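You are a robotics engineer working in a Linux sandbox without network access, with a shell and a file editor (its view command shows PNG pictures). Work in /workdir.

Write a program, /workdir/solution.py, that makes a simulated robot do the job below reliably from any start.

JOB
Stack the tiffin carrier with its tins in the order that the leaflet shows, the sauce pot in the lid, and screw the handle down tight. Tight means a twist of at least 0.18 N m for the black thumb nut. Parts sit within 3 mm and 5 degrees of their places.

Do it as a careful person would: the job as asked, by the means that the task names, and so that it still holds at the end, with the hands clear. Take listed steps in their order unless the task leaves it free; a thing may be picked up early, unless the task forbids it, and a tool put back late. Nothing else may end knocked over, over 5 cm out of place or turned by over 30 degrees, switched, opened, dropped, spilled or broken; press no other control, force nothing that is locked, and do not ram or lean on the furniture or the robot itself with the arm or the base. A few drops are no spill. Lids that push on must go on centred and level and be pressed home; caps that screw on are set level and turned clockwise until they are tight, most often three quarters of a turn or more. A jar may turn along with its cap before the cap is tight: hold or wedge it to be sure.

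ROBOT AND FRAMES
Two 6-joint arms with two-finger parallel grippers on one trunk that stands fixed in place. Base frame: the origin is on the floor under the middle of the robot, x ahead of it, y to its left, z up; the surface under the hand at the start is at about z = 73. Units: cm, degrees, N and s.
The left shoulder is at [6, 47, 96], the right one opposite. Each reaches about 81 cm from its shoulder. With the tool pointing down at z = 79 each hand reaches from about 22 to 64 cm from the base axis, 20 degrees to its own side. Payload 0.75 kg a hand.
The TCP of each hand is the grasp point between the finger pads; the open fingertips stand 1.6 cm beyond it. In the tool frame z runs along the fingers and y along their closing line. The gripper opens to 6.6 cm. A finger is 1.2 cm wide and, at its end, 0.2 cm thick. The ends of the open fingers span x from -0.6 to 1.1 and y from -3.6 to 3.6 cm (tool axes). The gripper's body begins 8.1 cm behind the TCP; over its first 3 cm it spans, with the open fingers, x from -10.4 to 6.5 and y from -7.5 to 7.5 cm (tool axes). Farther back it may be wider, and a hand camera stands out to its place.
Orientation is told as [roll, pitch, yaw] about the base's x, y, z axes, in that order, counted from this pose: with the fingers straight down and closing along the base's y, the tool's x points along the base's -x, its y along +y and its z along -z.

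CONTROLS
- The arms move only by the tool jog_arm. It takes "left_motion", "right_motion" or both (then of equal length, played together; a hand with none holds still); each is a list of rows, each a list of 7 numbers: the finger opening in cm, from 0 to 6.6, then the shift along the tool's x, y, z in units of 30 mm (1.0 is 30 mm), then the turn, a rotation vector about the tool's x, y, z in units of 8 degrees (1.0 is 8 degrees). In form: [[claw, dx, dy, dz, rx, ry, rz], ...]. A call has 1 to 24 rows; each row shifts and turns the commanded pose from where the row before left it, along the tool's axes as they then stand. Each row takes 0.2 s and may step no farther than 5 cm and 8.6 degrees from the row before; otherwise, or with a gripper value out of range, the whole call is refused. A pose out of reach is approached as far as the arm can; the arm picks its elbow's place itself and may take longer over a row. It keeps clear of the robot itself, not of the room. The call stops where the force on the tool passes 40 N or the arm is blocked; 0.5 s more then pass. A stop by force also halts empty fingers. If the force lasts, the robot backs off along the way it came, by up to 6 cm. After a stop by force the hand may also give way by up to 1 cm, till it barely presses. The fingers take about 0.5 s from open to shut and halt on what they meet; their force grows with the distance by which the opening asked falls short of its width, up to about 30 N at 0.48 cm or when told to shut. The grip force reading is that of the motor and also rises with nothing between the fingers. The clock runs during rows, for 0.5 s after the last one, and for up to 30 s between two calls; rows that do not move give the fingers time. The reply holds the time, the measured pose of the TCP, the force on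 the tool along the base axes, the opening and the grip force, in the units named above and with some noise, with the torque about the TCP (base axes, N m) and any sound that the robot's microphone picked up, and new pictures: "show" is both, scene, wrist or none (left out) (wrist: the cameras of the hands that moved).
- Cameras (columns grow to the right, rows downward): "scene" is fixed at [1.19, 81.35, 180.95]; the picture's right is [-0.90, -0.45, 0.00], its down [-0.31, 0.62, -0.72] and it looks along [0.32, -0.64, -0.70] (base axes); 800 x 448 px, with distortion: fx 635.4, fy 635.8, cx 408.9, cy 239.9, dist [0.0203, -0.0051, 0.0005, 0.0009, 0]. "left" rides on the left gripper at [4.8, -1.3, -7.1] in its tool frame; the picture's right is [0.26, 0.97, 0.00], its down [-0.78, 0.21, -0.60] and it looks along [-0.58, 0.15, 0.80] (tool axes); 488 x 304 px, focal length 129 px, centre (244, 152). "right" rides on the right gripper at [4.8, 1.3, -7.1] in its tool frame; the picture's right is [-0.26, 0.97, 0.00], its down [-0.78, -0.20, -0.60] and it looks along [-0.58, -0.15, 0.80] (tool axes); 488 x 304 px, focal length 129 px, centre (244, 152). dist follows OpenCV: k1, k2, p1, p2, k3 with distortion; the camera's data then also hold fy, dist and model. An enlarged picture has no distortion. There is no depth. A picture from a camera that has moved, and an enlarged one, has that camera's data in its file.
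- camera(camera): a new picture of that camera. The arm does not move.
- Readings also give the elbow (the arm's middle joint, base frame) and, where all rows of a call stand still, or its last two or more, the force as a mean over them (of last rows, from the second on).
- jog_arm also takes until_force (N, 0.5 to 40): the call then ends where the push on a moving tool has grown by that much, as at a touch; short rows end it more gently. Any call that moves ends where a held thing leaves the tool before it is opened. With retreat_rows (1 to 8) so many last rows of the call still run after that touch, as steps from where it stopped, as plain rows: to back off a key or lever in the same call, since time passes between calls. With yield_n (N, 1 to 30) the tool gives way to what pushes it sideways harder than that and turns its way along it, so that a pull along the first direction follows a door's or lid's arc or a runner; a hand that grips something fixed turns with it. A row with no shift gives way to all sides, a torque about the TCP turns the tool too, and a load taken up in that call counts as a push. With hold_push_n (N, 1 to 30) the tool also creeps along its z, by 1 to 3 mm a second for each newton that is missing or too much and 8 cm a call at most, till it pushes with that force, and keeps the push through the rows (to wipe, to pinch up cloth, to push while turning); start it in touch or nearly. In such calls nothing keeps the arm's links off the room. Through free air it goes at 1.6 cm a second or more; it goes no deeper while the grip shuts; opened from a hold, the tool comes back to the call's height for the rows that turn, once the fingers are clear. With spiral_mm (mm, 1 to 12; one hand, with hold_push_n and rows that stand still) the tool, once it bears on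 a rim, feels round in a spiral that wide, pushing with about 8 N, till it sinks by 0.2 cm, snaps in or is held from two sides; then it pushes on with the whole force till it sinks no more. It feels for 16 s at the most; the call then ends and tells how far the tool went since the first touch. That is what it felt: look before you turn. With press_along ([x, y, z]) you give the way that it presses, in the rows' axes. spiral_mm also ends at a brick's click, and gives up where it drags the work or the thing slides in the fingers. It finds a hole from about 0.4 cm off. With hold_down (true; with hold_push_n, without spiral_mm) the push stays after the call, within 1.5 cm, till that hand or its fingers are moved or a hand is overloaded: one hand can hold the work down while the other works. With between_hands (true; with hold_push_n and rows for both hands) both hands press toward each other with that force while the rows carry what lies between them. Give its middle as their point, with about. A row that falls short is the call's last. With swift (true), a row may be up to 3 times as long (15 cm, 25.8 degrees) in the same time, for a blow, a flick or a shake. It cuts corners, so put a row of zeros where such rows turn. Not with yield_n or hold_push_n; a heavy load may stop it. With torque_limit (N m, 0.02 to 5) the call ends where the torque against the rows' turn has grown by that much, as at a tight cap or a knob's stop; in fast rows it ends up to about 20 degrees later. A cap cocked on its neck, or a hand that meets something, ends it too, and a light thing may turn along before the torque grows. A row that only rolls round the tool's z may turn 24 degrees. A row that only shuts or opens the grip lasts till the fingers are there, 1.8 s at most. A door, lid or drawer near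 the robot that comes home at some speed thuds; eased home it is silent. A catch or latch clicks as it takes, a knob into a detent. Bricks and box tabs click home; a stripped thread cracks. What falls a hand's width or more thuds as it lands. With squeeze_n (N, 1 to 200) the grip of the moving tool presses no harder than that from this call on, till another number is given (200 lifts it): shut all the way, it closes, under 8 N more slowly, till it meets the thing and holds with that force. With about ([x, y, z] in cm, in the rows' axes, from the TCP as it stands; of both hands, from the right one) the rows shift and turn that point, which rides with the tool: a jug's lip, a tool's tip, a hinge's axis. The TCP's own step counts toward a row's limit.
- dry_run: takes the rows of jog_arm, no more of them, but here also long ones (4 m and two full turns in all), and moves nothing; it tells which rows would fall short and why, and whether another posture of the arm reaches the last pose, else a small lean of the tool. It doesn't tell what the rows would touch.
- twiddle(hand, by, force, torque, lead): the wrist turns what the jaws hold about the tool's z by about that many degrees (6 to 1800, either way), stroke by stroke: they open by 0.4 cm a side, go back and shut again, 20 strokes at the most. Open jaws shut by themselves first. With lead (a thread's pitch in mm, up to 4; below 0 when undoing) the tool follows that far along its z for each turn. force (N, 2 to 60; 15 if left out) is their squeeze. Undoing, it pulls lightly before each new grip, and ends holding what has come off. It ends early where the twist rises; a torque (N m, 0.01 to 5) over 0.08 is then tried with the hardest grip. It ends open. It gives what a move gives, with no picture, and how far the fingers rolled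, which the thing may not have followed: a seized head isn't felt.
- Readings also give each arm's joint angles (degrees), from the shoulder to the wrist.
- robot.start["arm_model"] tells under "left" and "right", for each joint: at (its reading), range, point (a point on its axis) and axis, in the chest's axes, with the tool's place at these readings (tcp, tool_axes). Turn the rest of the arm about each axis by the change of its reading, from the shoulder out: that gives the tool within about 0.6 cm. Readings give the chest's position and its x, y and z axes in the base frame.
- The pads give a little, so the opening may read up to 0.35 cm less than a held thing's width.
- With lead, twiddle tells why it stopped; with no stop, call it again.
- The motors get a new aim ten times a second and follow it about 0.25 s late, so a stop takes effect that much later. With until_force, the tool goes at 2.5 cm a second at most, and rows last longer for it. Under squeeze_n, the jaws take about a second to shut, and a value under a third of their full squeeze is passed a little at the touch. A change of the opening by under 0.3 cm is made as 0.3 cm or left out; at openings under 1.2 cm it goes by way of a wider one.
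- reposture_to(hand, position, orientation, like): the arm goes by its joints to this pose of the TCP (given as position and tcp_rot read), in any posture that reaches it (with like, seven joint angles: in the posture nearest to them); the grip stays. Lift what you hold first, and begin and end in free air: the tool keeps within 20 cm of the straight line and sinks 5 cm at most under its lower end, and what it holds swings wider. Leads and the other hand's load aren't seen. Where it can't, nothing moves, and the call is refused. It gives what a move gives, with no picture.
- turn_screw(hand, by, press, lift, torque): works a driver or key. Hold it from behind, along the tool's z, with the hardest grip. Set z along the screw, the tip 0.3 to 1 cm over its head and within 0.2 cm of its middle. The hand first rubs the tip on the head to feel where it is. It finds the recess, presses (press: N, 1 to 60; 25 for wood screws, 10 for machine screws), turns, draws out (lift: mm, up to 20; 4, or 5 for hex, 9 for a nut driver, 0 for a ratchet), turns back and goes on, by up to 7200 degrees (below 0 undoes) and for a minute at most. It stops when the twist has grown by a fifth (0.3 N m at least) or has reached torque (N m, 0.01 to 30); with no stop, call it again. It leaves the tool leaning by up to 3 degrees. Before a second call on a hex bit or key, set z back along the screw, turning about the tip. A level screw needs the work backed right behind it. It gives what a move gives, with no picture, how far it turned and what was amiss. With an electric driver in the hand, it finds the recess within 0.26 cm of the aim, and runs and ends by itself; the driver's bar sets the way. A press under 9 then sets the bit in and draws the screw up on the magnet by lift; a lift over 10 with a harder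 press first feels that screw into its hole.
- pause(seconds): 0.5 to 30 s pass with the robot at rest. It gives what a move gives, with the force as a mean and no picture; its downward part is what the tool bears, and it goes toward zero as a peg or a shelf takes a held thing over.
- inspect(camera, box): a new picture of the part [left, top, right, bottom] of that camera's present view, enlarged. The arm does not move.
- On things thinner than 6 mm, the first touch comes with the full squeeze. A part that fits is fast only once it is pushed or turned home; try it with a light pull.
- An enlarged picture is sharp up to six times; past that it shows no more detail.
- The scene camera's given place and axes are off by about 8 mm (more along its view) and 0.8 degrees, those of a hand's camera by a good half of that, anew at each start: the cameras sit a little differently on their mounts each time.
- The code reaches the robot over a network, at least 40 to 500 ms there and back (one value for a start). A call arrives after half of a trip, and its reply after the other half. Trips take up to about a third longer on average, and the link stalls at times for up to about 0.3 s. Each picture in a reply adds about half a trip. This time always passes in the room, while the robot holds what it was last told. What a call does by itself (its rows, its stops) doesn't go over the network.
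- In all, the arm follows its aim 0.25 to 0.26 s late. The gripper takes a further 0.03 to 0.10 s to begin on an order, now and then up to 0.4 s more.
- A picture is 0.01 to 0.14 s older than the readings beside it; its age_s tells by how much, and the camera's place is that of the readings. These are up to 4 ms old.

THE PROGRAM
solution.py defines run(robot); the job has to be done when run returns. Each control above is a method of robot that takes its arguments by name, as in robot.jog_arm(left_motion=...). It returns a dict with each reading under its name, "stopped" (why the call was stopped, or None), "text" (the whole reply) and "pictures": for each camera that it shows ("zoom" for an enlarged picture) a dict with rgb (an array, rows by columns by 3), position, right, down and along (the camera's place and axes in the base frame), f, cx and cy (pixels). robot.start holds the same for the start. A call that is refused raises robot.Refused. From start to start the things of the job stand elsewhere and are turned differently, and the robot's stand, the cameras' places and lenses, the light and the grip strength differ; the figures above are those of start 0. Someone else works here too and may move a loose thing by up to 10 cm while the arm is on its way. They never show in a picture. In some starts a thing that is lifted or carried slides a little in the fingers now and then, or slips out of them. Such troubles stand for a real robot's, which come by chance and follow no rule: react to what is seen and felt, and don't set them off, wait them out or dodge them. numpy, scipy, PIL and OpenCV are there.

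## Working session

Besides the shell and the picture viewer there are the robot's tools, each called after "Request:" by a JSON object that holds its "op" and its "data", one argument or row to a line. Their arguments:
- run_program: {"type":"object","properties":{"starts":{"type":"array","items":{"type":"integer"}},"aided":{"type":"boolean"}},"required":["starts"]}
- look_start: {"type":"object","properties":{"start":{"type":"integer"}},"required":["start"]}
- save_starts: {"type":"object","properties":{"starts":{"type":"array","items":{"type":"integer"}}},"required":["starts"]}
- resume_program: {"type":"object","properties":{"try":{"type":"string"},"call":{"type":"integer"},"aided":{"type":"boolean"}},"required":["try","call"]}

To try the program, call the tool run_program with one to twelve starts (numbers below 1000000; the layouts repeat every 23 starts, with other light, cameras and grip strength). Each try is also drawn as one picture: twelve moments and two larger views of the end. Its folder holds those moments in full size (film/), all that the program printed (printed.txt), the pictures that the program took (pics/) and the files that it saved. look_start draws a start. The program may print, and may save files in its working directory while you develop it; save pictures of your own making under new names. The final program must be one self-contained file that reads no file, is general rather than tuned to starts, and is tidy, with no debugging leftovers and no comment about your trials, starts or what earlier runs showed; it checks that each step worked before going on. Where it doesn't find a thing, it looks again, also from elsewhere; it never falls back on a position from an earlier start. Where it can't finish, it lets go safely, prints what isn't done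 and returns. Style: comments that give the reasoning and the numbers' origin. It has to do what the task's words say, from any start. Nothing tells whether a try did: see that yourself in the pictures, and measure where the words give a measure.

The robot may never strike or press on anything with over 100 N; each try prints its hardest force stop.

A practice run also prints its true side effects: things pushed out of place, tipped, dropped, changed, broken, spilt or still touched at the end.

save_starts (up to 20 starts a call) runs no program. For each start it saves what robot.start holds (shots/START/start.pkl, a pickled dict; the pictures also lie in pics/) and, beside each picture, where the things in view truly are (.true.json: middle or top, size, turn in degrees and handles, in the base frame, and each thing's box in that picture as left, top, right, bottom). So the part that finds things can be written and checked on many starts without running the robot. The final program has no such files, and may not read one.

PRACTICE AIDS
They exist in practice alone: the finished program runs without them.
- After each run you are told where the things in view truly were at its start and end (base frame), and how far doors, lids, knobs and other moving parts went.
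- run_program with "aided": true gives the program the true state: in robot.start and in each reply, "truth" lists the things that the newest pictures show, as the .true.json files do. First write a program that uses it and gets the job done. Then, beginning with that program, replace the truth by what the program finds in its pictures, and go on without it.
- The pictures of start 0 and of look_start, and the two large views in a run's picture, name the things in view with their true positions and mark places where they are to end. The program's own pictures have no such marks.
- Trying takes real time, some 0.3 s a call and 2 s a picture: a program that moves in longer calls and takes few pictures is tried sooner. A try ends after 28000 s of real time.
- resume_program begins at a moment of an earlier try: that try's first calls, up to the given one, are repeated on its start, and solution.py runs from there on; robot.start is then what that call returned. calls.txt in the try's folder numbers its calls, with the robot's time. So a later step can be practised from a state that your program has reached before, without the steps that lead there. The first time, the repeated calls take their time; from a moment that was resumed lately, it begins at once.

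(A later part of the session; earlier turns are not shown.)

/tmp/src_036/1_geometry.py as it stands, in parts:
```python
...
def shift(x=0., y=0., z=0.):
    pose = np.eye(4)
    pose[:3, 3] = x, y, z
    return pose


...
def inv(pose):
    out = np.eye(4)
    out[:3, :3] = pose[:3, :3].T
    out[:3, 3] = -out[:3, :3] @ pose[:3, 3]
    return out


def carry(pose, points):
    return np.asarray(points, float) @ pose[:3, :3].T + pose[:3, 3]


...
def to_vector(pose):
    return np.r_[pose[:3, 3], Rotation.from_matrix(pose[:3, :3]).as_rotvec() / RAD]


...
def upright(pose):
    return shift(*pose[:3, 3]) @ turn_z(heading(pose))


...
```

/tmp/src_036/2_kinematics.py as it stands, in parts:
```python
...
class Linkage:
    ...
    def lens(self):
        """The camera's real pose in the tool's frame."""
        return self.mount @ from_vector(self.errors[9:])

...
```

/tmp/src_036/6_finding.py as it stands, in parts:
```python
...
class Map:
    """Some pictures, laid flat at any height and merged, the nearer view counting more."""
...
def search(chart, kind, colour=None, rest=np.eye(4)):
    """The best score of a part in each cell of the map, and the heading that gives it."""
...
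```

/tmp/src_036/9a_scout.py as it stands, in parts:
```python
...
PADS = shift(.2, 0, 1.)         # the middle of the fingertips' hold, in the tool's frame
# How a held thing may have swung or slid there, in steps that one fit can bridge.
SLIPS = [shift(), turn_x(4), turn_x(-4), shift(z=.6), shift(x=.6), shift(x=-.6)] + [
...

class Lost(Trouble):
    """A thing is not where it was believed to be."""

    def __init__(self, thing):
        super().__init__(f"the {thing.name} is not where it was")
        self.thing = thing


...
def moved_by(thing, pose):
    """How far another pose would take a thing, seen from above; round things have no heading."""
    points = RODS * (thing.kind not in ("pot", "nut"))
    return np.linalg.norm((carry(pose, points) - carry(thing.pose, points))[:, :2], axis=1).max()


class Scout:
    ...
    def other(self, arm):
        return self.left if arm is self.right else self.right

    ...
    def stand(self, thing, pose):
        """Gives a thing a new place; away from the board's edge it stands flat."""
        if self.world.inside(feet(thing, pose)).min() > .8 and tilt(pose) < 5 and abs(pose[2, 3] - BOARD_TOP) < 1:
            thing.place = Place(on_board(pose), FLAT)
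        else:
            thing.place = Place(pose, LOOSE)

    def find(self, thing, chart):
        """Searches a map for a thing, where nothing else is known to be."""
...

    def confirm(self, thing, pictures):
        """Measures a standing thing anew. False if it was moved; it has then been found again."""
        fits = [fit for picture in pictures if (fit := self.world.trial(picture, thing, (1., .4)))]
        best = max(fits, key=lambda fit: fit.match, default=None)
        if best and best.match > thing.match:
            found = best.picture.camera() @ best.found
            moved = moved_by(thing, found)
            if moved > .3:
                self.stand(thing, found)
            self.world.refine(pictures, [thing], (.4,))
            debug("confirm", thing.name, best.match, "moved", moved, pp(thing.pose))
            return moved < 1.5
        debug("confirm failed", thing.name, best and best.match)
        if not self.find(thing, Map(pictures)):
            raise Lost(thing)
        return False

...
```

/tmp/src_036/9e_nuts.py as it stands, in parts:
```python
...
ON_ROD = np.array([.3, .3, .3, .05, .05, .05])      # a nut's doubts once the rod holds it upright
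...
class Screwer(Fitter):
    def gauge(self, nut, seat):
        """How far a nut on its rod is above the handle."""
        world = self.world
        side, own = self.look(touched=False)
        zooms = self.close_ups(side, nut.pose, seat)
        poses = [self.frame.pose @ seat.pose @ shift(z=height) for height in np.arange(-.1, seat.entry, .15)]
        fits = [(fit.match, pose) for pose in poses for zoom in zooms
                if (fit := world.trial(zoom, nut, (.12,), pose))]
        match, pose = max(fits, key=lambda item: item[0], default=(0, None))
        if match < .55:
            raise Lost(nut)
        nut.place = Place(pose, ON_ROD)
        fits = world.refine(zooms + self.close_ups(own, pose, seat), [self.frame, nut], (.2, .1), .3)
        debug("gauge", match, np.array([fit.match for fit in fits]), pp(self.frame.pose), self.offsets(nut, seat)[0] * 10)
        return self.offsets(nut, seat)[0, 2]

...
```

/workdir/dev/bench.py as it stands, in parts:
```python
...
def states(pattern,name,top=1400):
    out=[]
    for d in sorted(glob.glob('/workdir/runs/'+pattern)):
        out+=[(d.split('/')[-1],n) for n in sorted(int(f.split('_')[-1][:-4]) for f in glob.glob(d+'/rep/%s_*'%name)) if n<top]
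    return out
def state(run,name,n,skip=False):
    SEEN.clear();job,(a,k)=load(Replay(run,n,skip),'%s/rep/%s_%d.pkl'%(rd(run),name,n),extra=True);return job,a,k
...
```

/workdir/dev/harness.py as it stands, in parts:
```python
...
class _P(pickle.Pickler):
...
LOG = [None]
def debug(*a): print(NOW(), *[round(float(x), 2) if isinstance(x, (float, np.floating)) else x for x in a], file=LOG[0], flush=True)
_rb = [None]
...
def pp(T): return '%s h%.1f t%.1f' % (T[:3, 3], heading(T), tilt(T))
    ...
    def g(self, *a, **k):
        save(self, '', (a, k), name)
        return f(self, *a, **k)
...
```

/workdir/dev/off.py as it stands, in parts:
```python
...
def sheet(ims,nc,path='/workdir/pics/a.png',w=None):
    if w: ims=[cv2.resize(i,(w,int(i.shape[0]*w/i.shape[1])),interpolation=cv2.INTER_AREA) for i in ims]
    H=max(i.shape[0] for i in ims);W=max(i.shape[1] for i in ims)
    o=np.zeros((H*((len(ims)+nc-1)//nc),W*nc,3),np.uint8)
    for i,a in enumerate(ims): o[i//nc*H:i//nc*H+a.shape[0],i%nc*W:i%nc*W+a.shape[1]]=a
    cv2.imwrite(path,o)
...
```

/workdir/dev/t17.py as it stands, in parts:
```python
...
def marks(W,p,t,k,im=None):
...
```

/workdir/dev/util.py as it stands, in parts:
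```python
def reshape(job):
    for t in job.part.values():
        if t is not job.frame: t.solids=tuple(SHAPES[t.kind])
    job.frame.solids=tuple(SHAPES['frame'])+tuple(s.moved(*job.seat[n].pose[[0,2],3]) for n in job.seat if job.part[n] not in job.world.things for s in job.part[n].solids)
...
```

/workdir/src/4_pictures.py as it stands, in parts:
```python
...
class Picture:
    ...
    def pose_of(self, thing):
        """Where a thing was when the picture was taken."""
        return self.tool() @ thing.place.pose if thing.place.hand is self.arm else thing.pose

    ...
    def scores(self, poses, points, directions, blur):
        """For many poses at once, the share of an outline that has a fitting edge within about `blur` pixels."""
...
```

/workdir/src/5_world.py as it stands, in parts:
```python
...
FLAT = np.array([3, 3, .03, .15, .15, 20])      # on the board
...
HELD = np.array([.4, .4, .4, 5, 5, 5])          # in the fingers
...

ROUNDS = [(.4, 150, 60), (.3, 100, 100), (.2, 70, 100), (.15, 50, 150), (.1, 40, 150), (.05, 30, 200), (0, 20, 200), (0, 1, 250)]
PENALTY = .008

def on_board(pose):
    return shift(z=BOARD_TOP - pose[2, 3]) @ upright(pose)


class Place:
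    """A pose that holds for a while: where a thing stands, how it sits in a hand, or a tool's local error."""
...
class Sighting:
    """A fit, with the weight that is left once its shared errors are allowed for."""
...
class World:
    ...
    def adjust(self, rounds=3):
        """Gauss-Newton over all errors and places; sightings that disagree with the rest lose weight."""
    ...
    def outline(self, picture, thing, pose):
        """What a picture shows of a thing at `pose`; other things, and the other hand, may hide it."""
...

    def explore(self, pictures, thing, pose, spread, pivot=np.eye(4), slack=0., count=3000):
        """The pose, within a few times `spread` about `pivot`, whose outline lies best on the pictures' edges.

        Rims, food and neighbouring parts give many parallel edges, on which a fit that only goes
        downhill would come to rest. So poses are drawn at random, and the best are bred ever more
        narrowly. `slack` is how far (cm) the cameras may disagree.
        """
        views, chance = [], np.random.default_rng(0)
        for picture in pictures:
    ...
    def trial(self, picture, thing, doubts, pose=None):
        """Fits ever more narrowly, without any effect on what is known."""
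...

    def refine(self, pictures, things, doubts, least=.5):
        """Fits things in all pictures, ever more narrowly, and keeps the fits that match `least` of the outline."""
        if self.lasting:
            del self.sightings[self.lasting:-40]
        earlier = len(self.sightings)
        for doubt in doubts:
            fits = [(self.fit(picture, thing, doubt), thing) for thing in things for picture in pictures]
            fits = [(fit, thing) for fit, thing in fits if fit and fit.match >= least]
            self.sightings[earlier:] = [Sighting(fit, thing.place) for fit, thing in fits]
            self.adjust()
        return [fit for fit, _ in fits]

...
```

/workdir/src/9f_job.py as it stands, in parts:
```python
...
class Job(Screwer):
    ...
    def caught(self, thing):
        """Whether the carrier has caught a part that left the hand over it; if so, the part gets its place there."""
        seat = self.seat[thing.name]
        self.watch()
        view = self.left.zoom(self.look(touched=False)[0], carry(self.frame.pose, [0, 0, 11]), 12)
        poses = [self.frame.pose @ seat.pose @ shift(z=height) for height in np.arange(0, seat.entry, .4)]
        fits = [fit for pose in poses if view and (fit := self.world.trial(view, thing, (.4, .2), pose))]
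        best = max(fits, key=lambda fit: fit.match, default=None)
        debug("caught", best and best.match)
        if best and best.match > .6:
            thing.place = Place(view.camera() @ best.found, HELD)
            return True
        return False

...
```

View /workdir/pics/a.png

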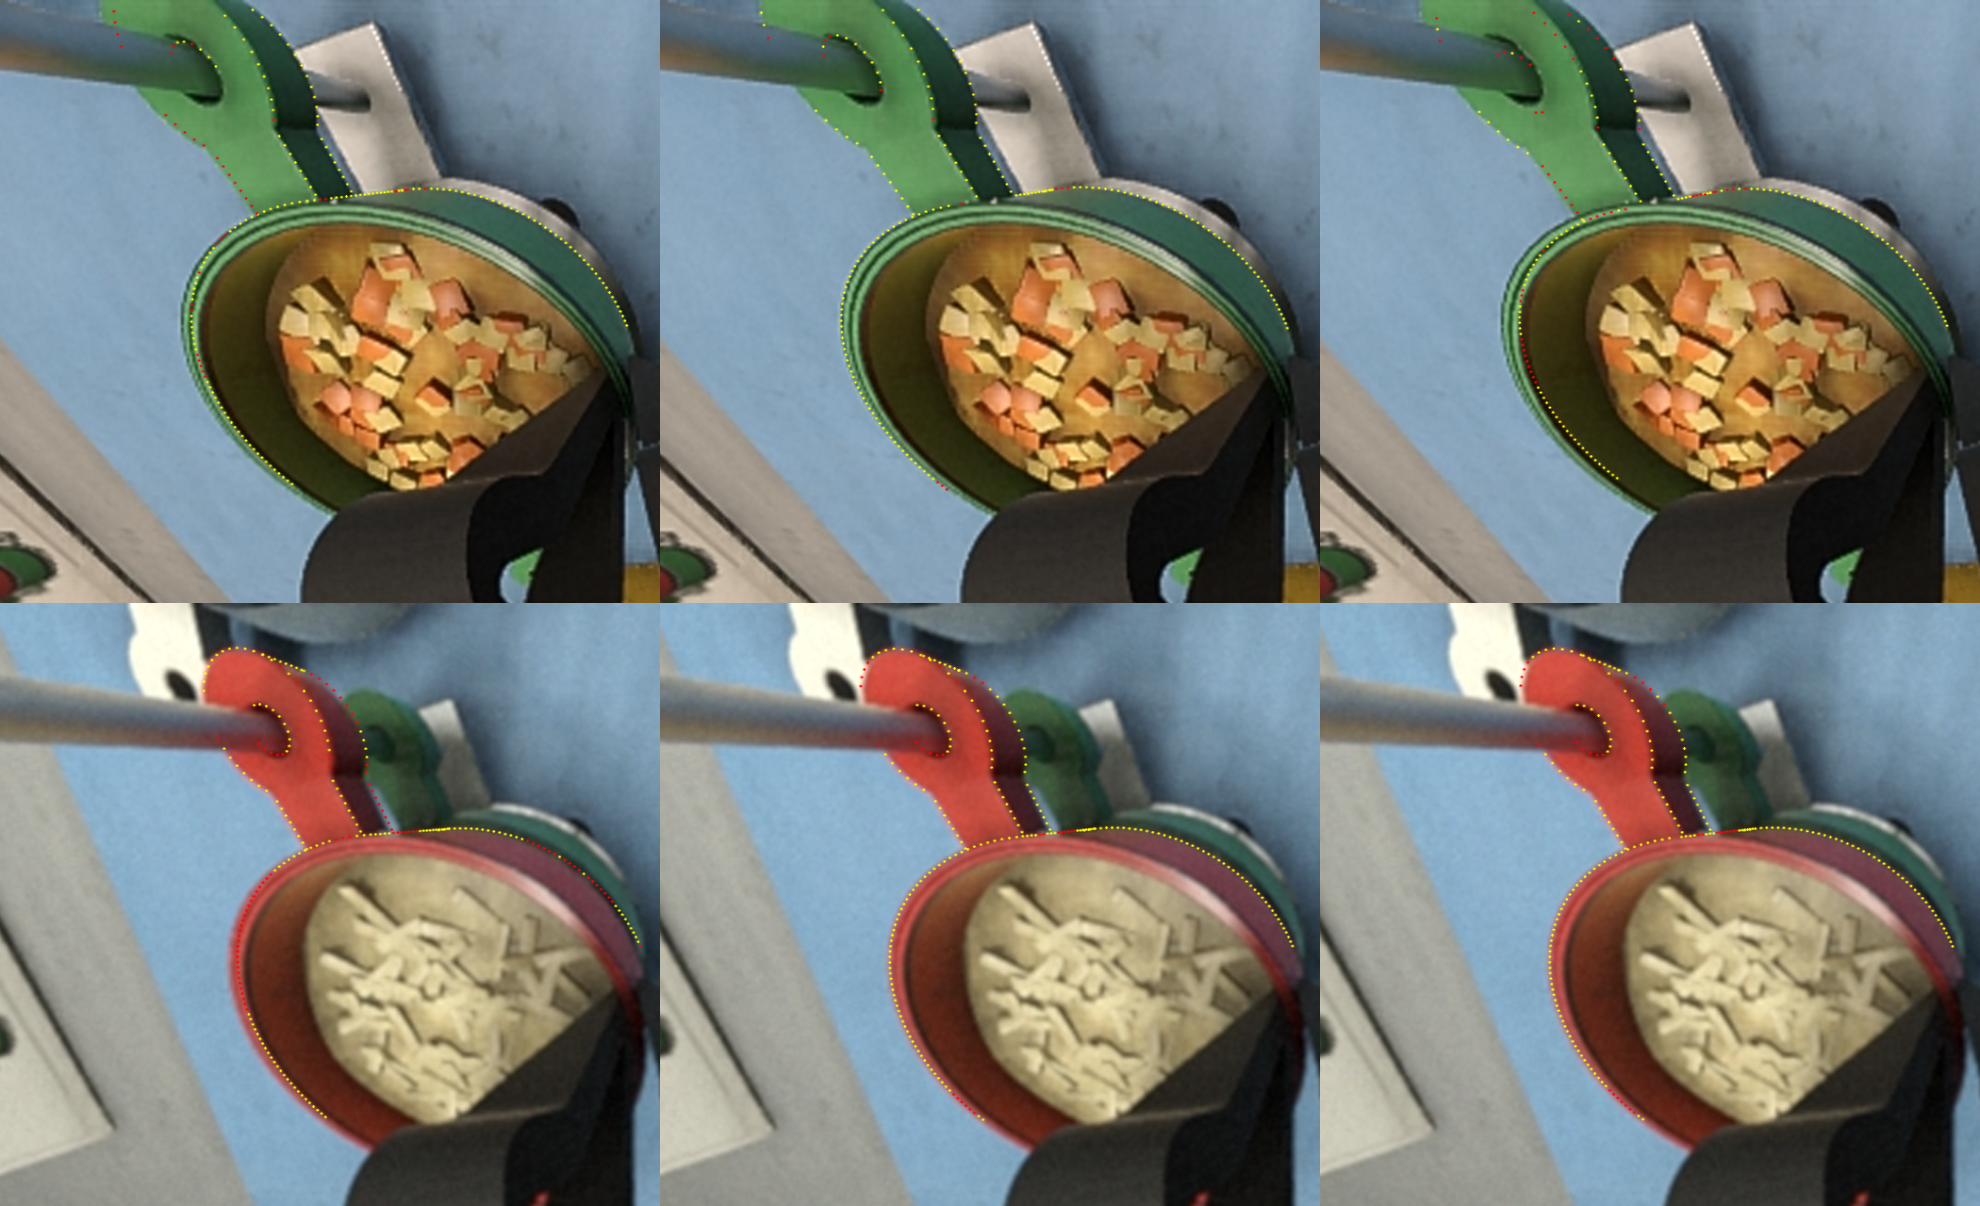

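```bash
cd /workdir && python - <<'EOF'
def sub(path, old, new, count=1):
    s=open(path).read()
    assert old in s, (path, old)
    open(path,'w').write(s.replace(old,new,count))
s=open('src/5_world.py').read()
a=s.index('    def explore(self'); b=s.index('    def refine(')
s=s[:a]+'''    def explore(self, pictures, thing, pose, spread, pivot, count):
        """The pose, within about `spread` round `pivot`, whose outline lies best on the pictures' edges.

        Rims, food and neighbouring parts give many parallel edges, on which a fit that only goes
        downhill would come to rest. So poses are drawn at random, and the best are bred ever more narrowly.
        """
        views, chance = [], np.random.default_rng(0)
        for picture in pictures:
            points, directions = self.outline(picture, thing, pose)
            if len(points) >= 12:
                order = chance.permutation(len(points))
                seen = inv(picture.camera()) @ pose
                scale = picture.f / np.linalg.norm(carry(seen, points), axis=1).mean()      # pixels to a cm
                views.append((picture, seen, points[order], directions[order], scale))
                pivot = shift(*points.mean(0)) if pivot is None else pivot
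        if not views:
            return pose
        slack = .15 if len(views) > 1 else 0.       # cm by which two cameras may disagree

        def moves(draws):
            poses = np.tile(np.eye(4), (len(draws), 1, 1))
            poses[:, :3, 3] = draws[:, :3] * spread[:3]
            poses[:, :3, :3] = Rotation.from_rotvec(draws[:, 3:] * spread[3:], degrees=True).as_matrix()
            return pivot @ poses @ inv(pivot)

        draws = chance.standard_normal((count, 6)) * chance.uniform(0, 1, (count, 1))
        for coarse, kept, size in BREEDING:
            poses = moves(draws)
            merit = -PENALTY * np.abs(draws).sum(1)
            for picture, seen, points, directions, scale in views:
                blur = max(1., scale * slack, scale * coarse * spread[0])
                merit += picture.scores(seen @ poses, points[:size], directions[:size], blur) / len(views)
            best = draws[np.argsort(-merit)[:int(kept * count) + 1]]
            a, b, c = best[chance.integers(len(best), size=(3, count // 5))]
            draws = np.r_[best, a + (b - c) * chance.uniform(0, .7, (len(a), 1))]
        return pose @ moves(best[:1])[0]

    def fit(self, picture, thing, doubt, pose=None):
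        """Fits a thing that is within `doubt` cm of its pose (or of `pose`), without any effect on what is known."""
        camera = picture.camera()
        pose = picture.pose_of(thing) if pose is None else pose
        spread = np.minimum(thing.place.spread + [0, 0, doubt, 2 * doubt, 2 * doubt, 0], np.repeat([1, 8], 3) * doubt)
        reach = min(doubt * picture.f / np.linalg.norm(camera[:3, 3] - pose[:3, 3]), 30)
        if thing is not self.board and reach > 3:
            pose, reach = self.explore([picture], thing, pose, spread * [1, 1, .5, .5, .5, 1], None, 1000), 2.5
        points, directions = self.outline(picture, thing, pose)
        return picture.fit(points, directions, inv(camera) @ pose, spread, reach) if len(points) >= 12 else None

'''+s[b:]
a=s.index('ROUNDS = '); b=s.index('def on_board')
s=s[:a]+'''# The rounds of a search: its blur as a share of the spread, the share of poses kept, the outline points used.
BREEDING = [(.25, .05, 60), (.2, .035, 100), (.13, .025, 100), (.1, .02, 150), (.06, .015, 150), (.03, .01, 200),
            (0, .007, 200), (0, 0, 250)]
PENALTY = .012      # of two poses that fit alike, the one nearer to the guess wins


'''+s[b:]
open('src/5_world.py','w').write(s)

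s=open('src/9a_scout.py').read()
a=s.index('# How a held thing may have swung'); b=s.index('class Lost')
s=s[:a]+'''SLIDE = np.array([.55, .13, .7, 5, 11, 11])     # how far a held thing may have slid and swung there


'''+s[b:]
a=s.index('    def confirm(')
s=s[:a]+'''    def confirm(self, thing, picture):
        """Measures a standing thing anew. False if it was moved; it has then been found again."""
        world = self.world
        fits = [fit for doubt in (.4, 1.2) if (fit := world.fit(picture, thing, doubt))]
        best = max(fits, key=lambda fit: fit.match, default=None)
        if best and best.match > thing.match:
            found = picture.camera() @ best.found
            moved = moved_by(thing, found)
            if moved > .3:
                self.stand(thing, found)
            world.sightings.append(Sighting(best, thing.place))
            world.adjust()
            debug("confirm", thing.name, best.match, "moved", moved, pp(thing.pose))
            return moved < 1.5
        debug("confirm failed", thing.name, best and best.match)
        if not self.find(thing, Map([picture])):
            raise Lost(thing)
        return False

    def track(self, thing, picture, witnesses=()):
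        """Measures how a held thing sits in the fingers, in a picture from that hand.

        From one side, a swung thing can look much like a straight one. So each guess is also
        held against the other camera's pictures, and has to fit the better the larger the slip is.
        """
        world, hand, before, options = self.world, thing.place.hand, thing.place.pose, []
        pivot = inv(before) @ PADS
        pivot[:2, 3] = 0        # on the thing's axis, about which a tin turns as its wall slides along
        for pictures in [[], [picture], [picture, *witnesses]][:2 + bool(witnesses)]:
            fit = world.fit(picture, thing, .25, world.explore(pictures, thing, thing.pose, SLIDE, pivot, 3000))
            if fit:
                pose = hand.lens() @ fit.found
                seen = [other.match for view in witnesses if (other := world.fit(view, thing, .3, hand.tool @ pose))]
                slip = np.abs(to_vector(inv(before @ pivot) @ pose @ pivot) / SLIDE).sum()
                options.append((fit.match + .5 * np.mean(seen or 0) - .04 * slip, fit, pose))
        score, fit, pose = max(options, key=lambda option: option[0], default=(0, None, None))
        if not fit or fit.match < .6:
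            raise Lost(thing)
        thing.place = Place(pose, HELD, hand)
        world.sightings.append(Sighting(fit, thing.place))
        debug("track", thing.name, fit.match, np.array([o[0] for o in options]), to_vector(inv(before @ pivot) @ pose @ pivot))
'''
open('src/9a_scout.py','w').write(s)
import re
for f in ('9c_worker','9d_fitter','9e_nuts','9f_job'):
    s=open(f'src/{f}.py').read()
    s=re.sub(r'confirm\(([\w.]+), \[([\w.]+\.picture\(\))\]\)',r'confirm(\1, \2)',s)
    s=s.replace('world.trial(zoom, nut, (.12,), pose)','world.fit(zoom, nut, .12, pose)').replace('self.world.trial(view, thing, (.4, .2), pose)','self.world.fit(view, thing, .4, pose)')
    open(f'src/{f}.py','w').write(s)
sub('src/9e_nuts.py','np.arange(-.1, seat.entry, .15)','np.arange(0, seat.entry, .4)')
sub('src/9e_nuts.py','world.fit(zoom, nut, .12, pose)','world.fit(zoom, nut, .4, pose)')
sub('src/9e_nuts.py','''        fits = [(fit.match, pose) for pose in poses for zoom in zooms
                if (fit := world.fit(zoom, nut, .4, pose))]
        match, pose = max(fits, key=lambda item: item[0], default=(0, None))
        if match < .55:
            raise Lost(nut)
        nut.place = Place(pose, ON_ROD)
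''','''        fits = [fit for pose in poses for zoom in zooms if (fit := world.fit(zoom, nut, .4, pose))]
        best = max(fits, key=lambda fit: fit.match, default=None)
        if not best or best.match < .55:
            raise Lost(nut)
        match, pose = best.match, upright(best.picture.camera() @ best.found)
        nut.place = Place(pose, ON_ROD)
''')
EOF
cat > dev/t21.py <<'EOF'
# replay observe/gauge; write log like the online one
exec(open('/workdir/dev/bench.py').read())
import io
tag=sys.argv[3]
for run in sorted({r for r,n in states('036_*','observe')})[int(sys.argv[1])::int(sys.argv[2])]:
    LOG[0]=open(f'/tmp/{tag}_{run}.txt','w');T=0
    S=[(n,'observe') for r,n in states(run,'observe')]+[(n,'gauge') for r,n in states(run,'gauge')][:16]
    for n,name in sorted(S):
        job,a,k=state(run,name,n);_rb[0]=job.left.robot;t0=time.time()
        try: getattr(job,name)(*a,**k)
        except Trouble as e: debug('EXC',name,e)
        T+=time.time()-t0
    print(run,len(S),T)
EOF
cat > dev/cmp.py <<'EOF'
import sys,re,glob,numpy as np
def nums(s): return np.array(re.findall(r'-?\d+\.?\d*',s),float)
def parse(files):
    R={'track':[],'whole':[],'zooms':[],'gauge':[]};rel=[];exc=[]
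    for f in files:
        s=re.search(r'start(\d+)',f)[1];L=open(f).read().split('\n')
        old=open(glob.glob(f'/workdir/runs/036_start{s}/log.txt')[0]).read()
        released={int(x) for x in re.findall(r'\[(\d+)\] released',old)};g=[]
        for l in L:
            m=re.match(r'\[(\d+)\] (\w+) (.*)',l)
            if not m or int(m[1])>1400: continue
            br=re.findall(r'\[([^\]]*)\]',m[3])
            if m[2]=='EXC': exc.append(s+':'+m[1]+m[3][:30])
            if m[2]=='track': R['track'].append(float(re.search(r' ([01]\.\d+) ',m[3])[1]))
            if m[2] in('whole','zooms'): R[m[2]]+=list(nums(br[0]))
            if m[2]=='zooms' and {int(m[1])+d for d in(-1,0,1)}&released:
                o=nums(br[2]).reshape(-1,3);e=min((154.2,118.2,82.2,46.2,31.7,12,25),key=lambda e:abs(o[:,2].mean()+e));o[:,2]+=e;rel.append(np.abs(o).max(0))
            if m[2]=='gauge' and len(g)<16: R['gauge']+=list(nums(br[0]));g.append(nums(br[2])[2])
        print(s,' '.join('%.1f'%x for x in g))
    print({k:(len(v),round(np.mean(v),3),round(np.percentile(v,10),2)) for k,v in R.items()},exc)
    rel=np.array(rel);print('released',len(rel),np.median(rel,0),np.percentile(rel,90,axis=0),rel.max(0))
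for tag in sys.argv[1:]:
    parse(sorted(glob.glob('/workdir/runs/036_*/log.txt' if tag=='old' else f'/tmp/{tag}_036*.txt')))
EOF
export OMP_NUM_THREADS=1 OPENBLAS_NUM_THREADS=1; (timeout 570 python dev/t21.py 0 2 a > /tmp/o0 2>&1 & timeout 570 python dev/t21.py 1 2 a > /tmp/o1 2>&1; wait); cat /tmp/o0 /tmp/o1; python dev/cmp.py old a
```

```text
036_start46 54 87.15394949913025
036_start48 61 99.32825517654419
036_start52 78 110.82241082191467
036_start57 68 104.63480114936829
036_start47 37 58.82142472267151
036_start49 71 112.23401141166687
036_start53 61 92.23725295066833
036_start59 52 69.49247336387634
46 6.7 5.6 4.8 3.6 2.8 1.8 2.8 2.1 -0.2 3.8 3.8 3.1 3.3 3.1 2.9 2.7
47 
48 6.0 4.6 4.1 3.4 2.6 1.5 1.1 0.7 6.1 5.4 4.8 3.7 3.8 3.2 2.2 1.5
49 6.9 6.8 4.7 3.6 2.8 1.6 0.9 0.5 6.9 6.0 5.2 4.1 3.6 2.9 2.1 1.4
52 6.2 5.3 4.7 3.6 2.5 1.9 0.9 0.1 6.3 6.3 5.8 4.9 3.3 2.5 1.9 0.9
53 5.7 5.6 4.5 3.5 2.8 2.1 1.0 1.1 -0.0 6.2 6.2 5.4 4.6 3.3 3.3 2.7
57 6.3 5.7 5.1 4.0 2.9 2.2 1.4 1.1 -0.2 5.0 3.4 2.5 2.1 2.0 1.8 1.0
59 6.0 5.7 5.1 3.8 2.0 1.7 0.9 1.2
{'track': (466, np.float64(0.883), np.float64(0.79)), 'whole': (732, np.float64(0.855), np.float64(0.72)), 'zooms': (1309, np.float64(0.748), np.float64(0.55)), 'gauge': (397, np.float64(0.678), np.float64(0.45))} []
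released 70 [0.34 1.01 1.29] [1.094 1.684 3.188] [2.16 5.82 7.82]
46 6.4 6.9 5.9 4.8 3.7 1.8 2.8 1.9 0.4 2.8 5.2 0.8 3.1 1.0 0.7 2.9
47 
48 5.4 4.1 4.1 3.1 3.0 1.9 0.9 0.6 7.0 5.8 5.4 4.0 3.8 3.0 1.9 1.6
49 7.1 6.5 5.5 3.7 2.6 3.2 2.1 2.1 5.6 6.4 5.5 4.3 3.6 2.5 2.2 1.4
52 6.2 5.3 5.3 3.7 3.0 2.2 1.4 0.8 6.7 6.1 5.6 5.0 3.1 3.1 2.4 1.0
53 5.6 5.5 5.0 3.4 3.1 2.2 1.8 0.7 -0.1 6.2 5.0 5.3 4.6 4.1 3.4 2.7
57 6.3 5.8 4.8 3.9 2.9 2.3 1.5 1.1 0.5 5.0 3.4 2.5 2.1 2.0 1.8 1.2
59 6.3 5.9 6.1 5.1 3.5 2.6 1.9 0.7
{'track': (302, np.float64(0.901), np.float64(0.82)), 'whole': (735, np.float64(0.869), np.float64(0.75)), 'zooms': (1326, np.float64(0.763), np.float64(0.57)), 'gauge': (400, np.float64(0.682), np.float64(0.46))} ['59:726gauge the frame is not where i', '59:747gauge the frame is not where i', '59:766gauge the frame is not where i', '59:786gauge the frame is not where i', '59:807gauge the frame is not where i', '59:829gauge the frame is not where i']
released 70 [0.22 0.85 0.93] [0.802 1.413 1.981] [1.15 6.02 3.45]
```

```bash
cd /workdir && cat > dev/t22.py <<'EOF'
exec(open('/workdir/dev/bench.py').read())
ims=[]
for spec in sys.argv[1:]:
    s,n=spec.split(':');run='036_start'+s
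    n=max(m for r,m in states(run,'gauge') if m<int(n))
    job,a,k=state(run,'gauge',n);W=job.world;F=job.frame;t=a[0]
    try: job.gauge(*a,**k)
    except Lost: print('lost')
    pose=F.pose
    for p,kk in zip(list(SEEN)[1:3],(2,2)):
        F.place=Place(pose,FLAT);f=max((W.fit(p,F,d) for d in (.2,.4,.8)),key=lambda f:f.match);F.place=Place(p.camera()@f.found,FLAT);print(f.match,pp(F.pose))
        ims.append(marks(W,p,F,kk))
sheet(ims,2)
EOF
python dev/t22.py 59:610 46:695 59:726
```

```text
[] gauge 0.85 [0.33 0.85 0.81] [ 47.3  -16.52  73.8 ] h115.1 t0.1 [-0.63  2.88  6.33]
0.46744186046511627 [ 47.49 -16.48  73.65] h115.2 t0.6
0.44060773480662985 [ 47.69 -15.66  74.07] h116.2 t0.8
[] gauge 0.82 [0.4  0.57 0.81 0.83] [ 47.46 -17.1   73.79] h118.1 t0.1 [-0.45  0.04  2.8 ]
0.7392290249433107 [ 47.66 -17.12  74.09] h118.6 t0.6
0.41656210790464243 [ 47.47 -16.58  74.05] h118.1 t0.2
lost
0.727735368956743 [ 46.85 -15.73  73.81] h120.2 t1.3
```

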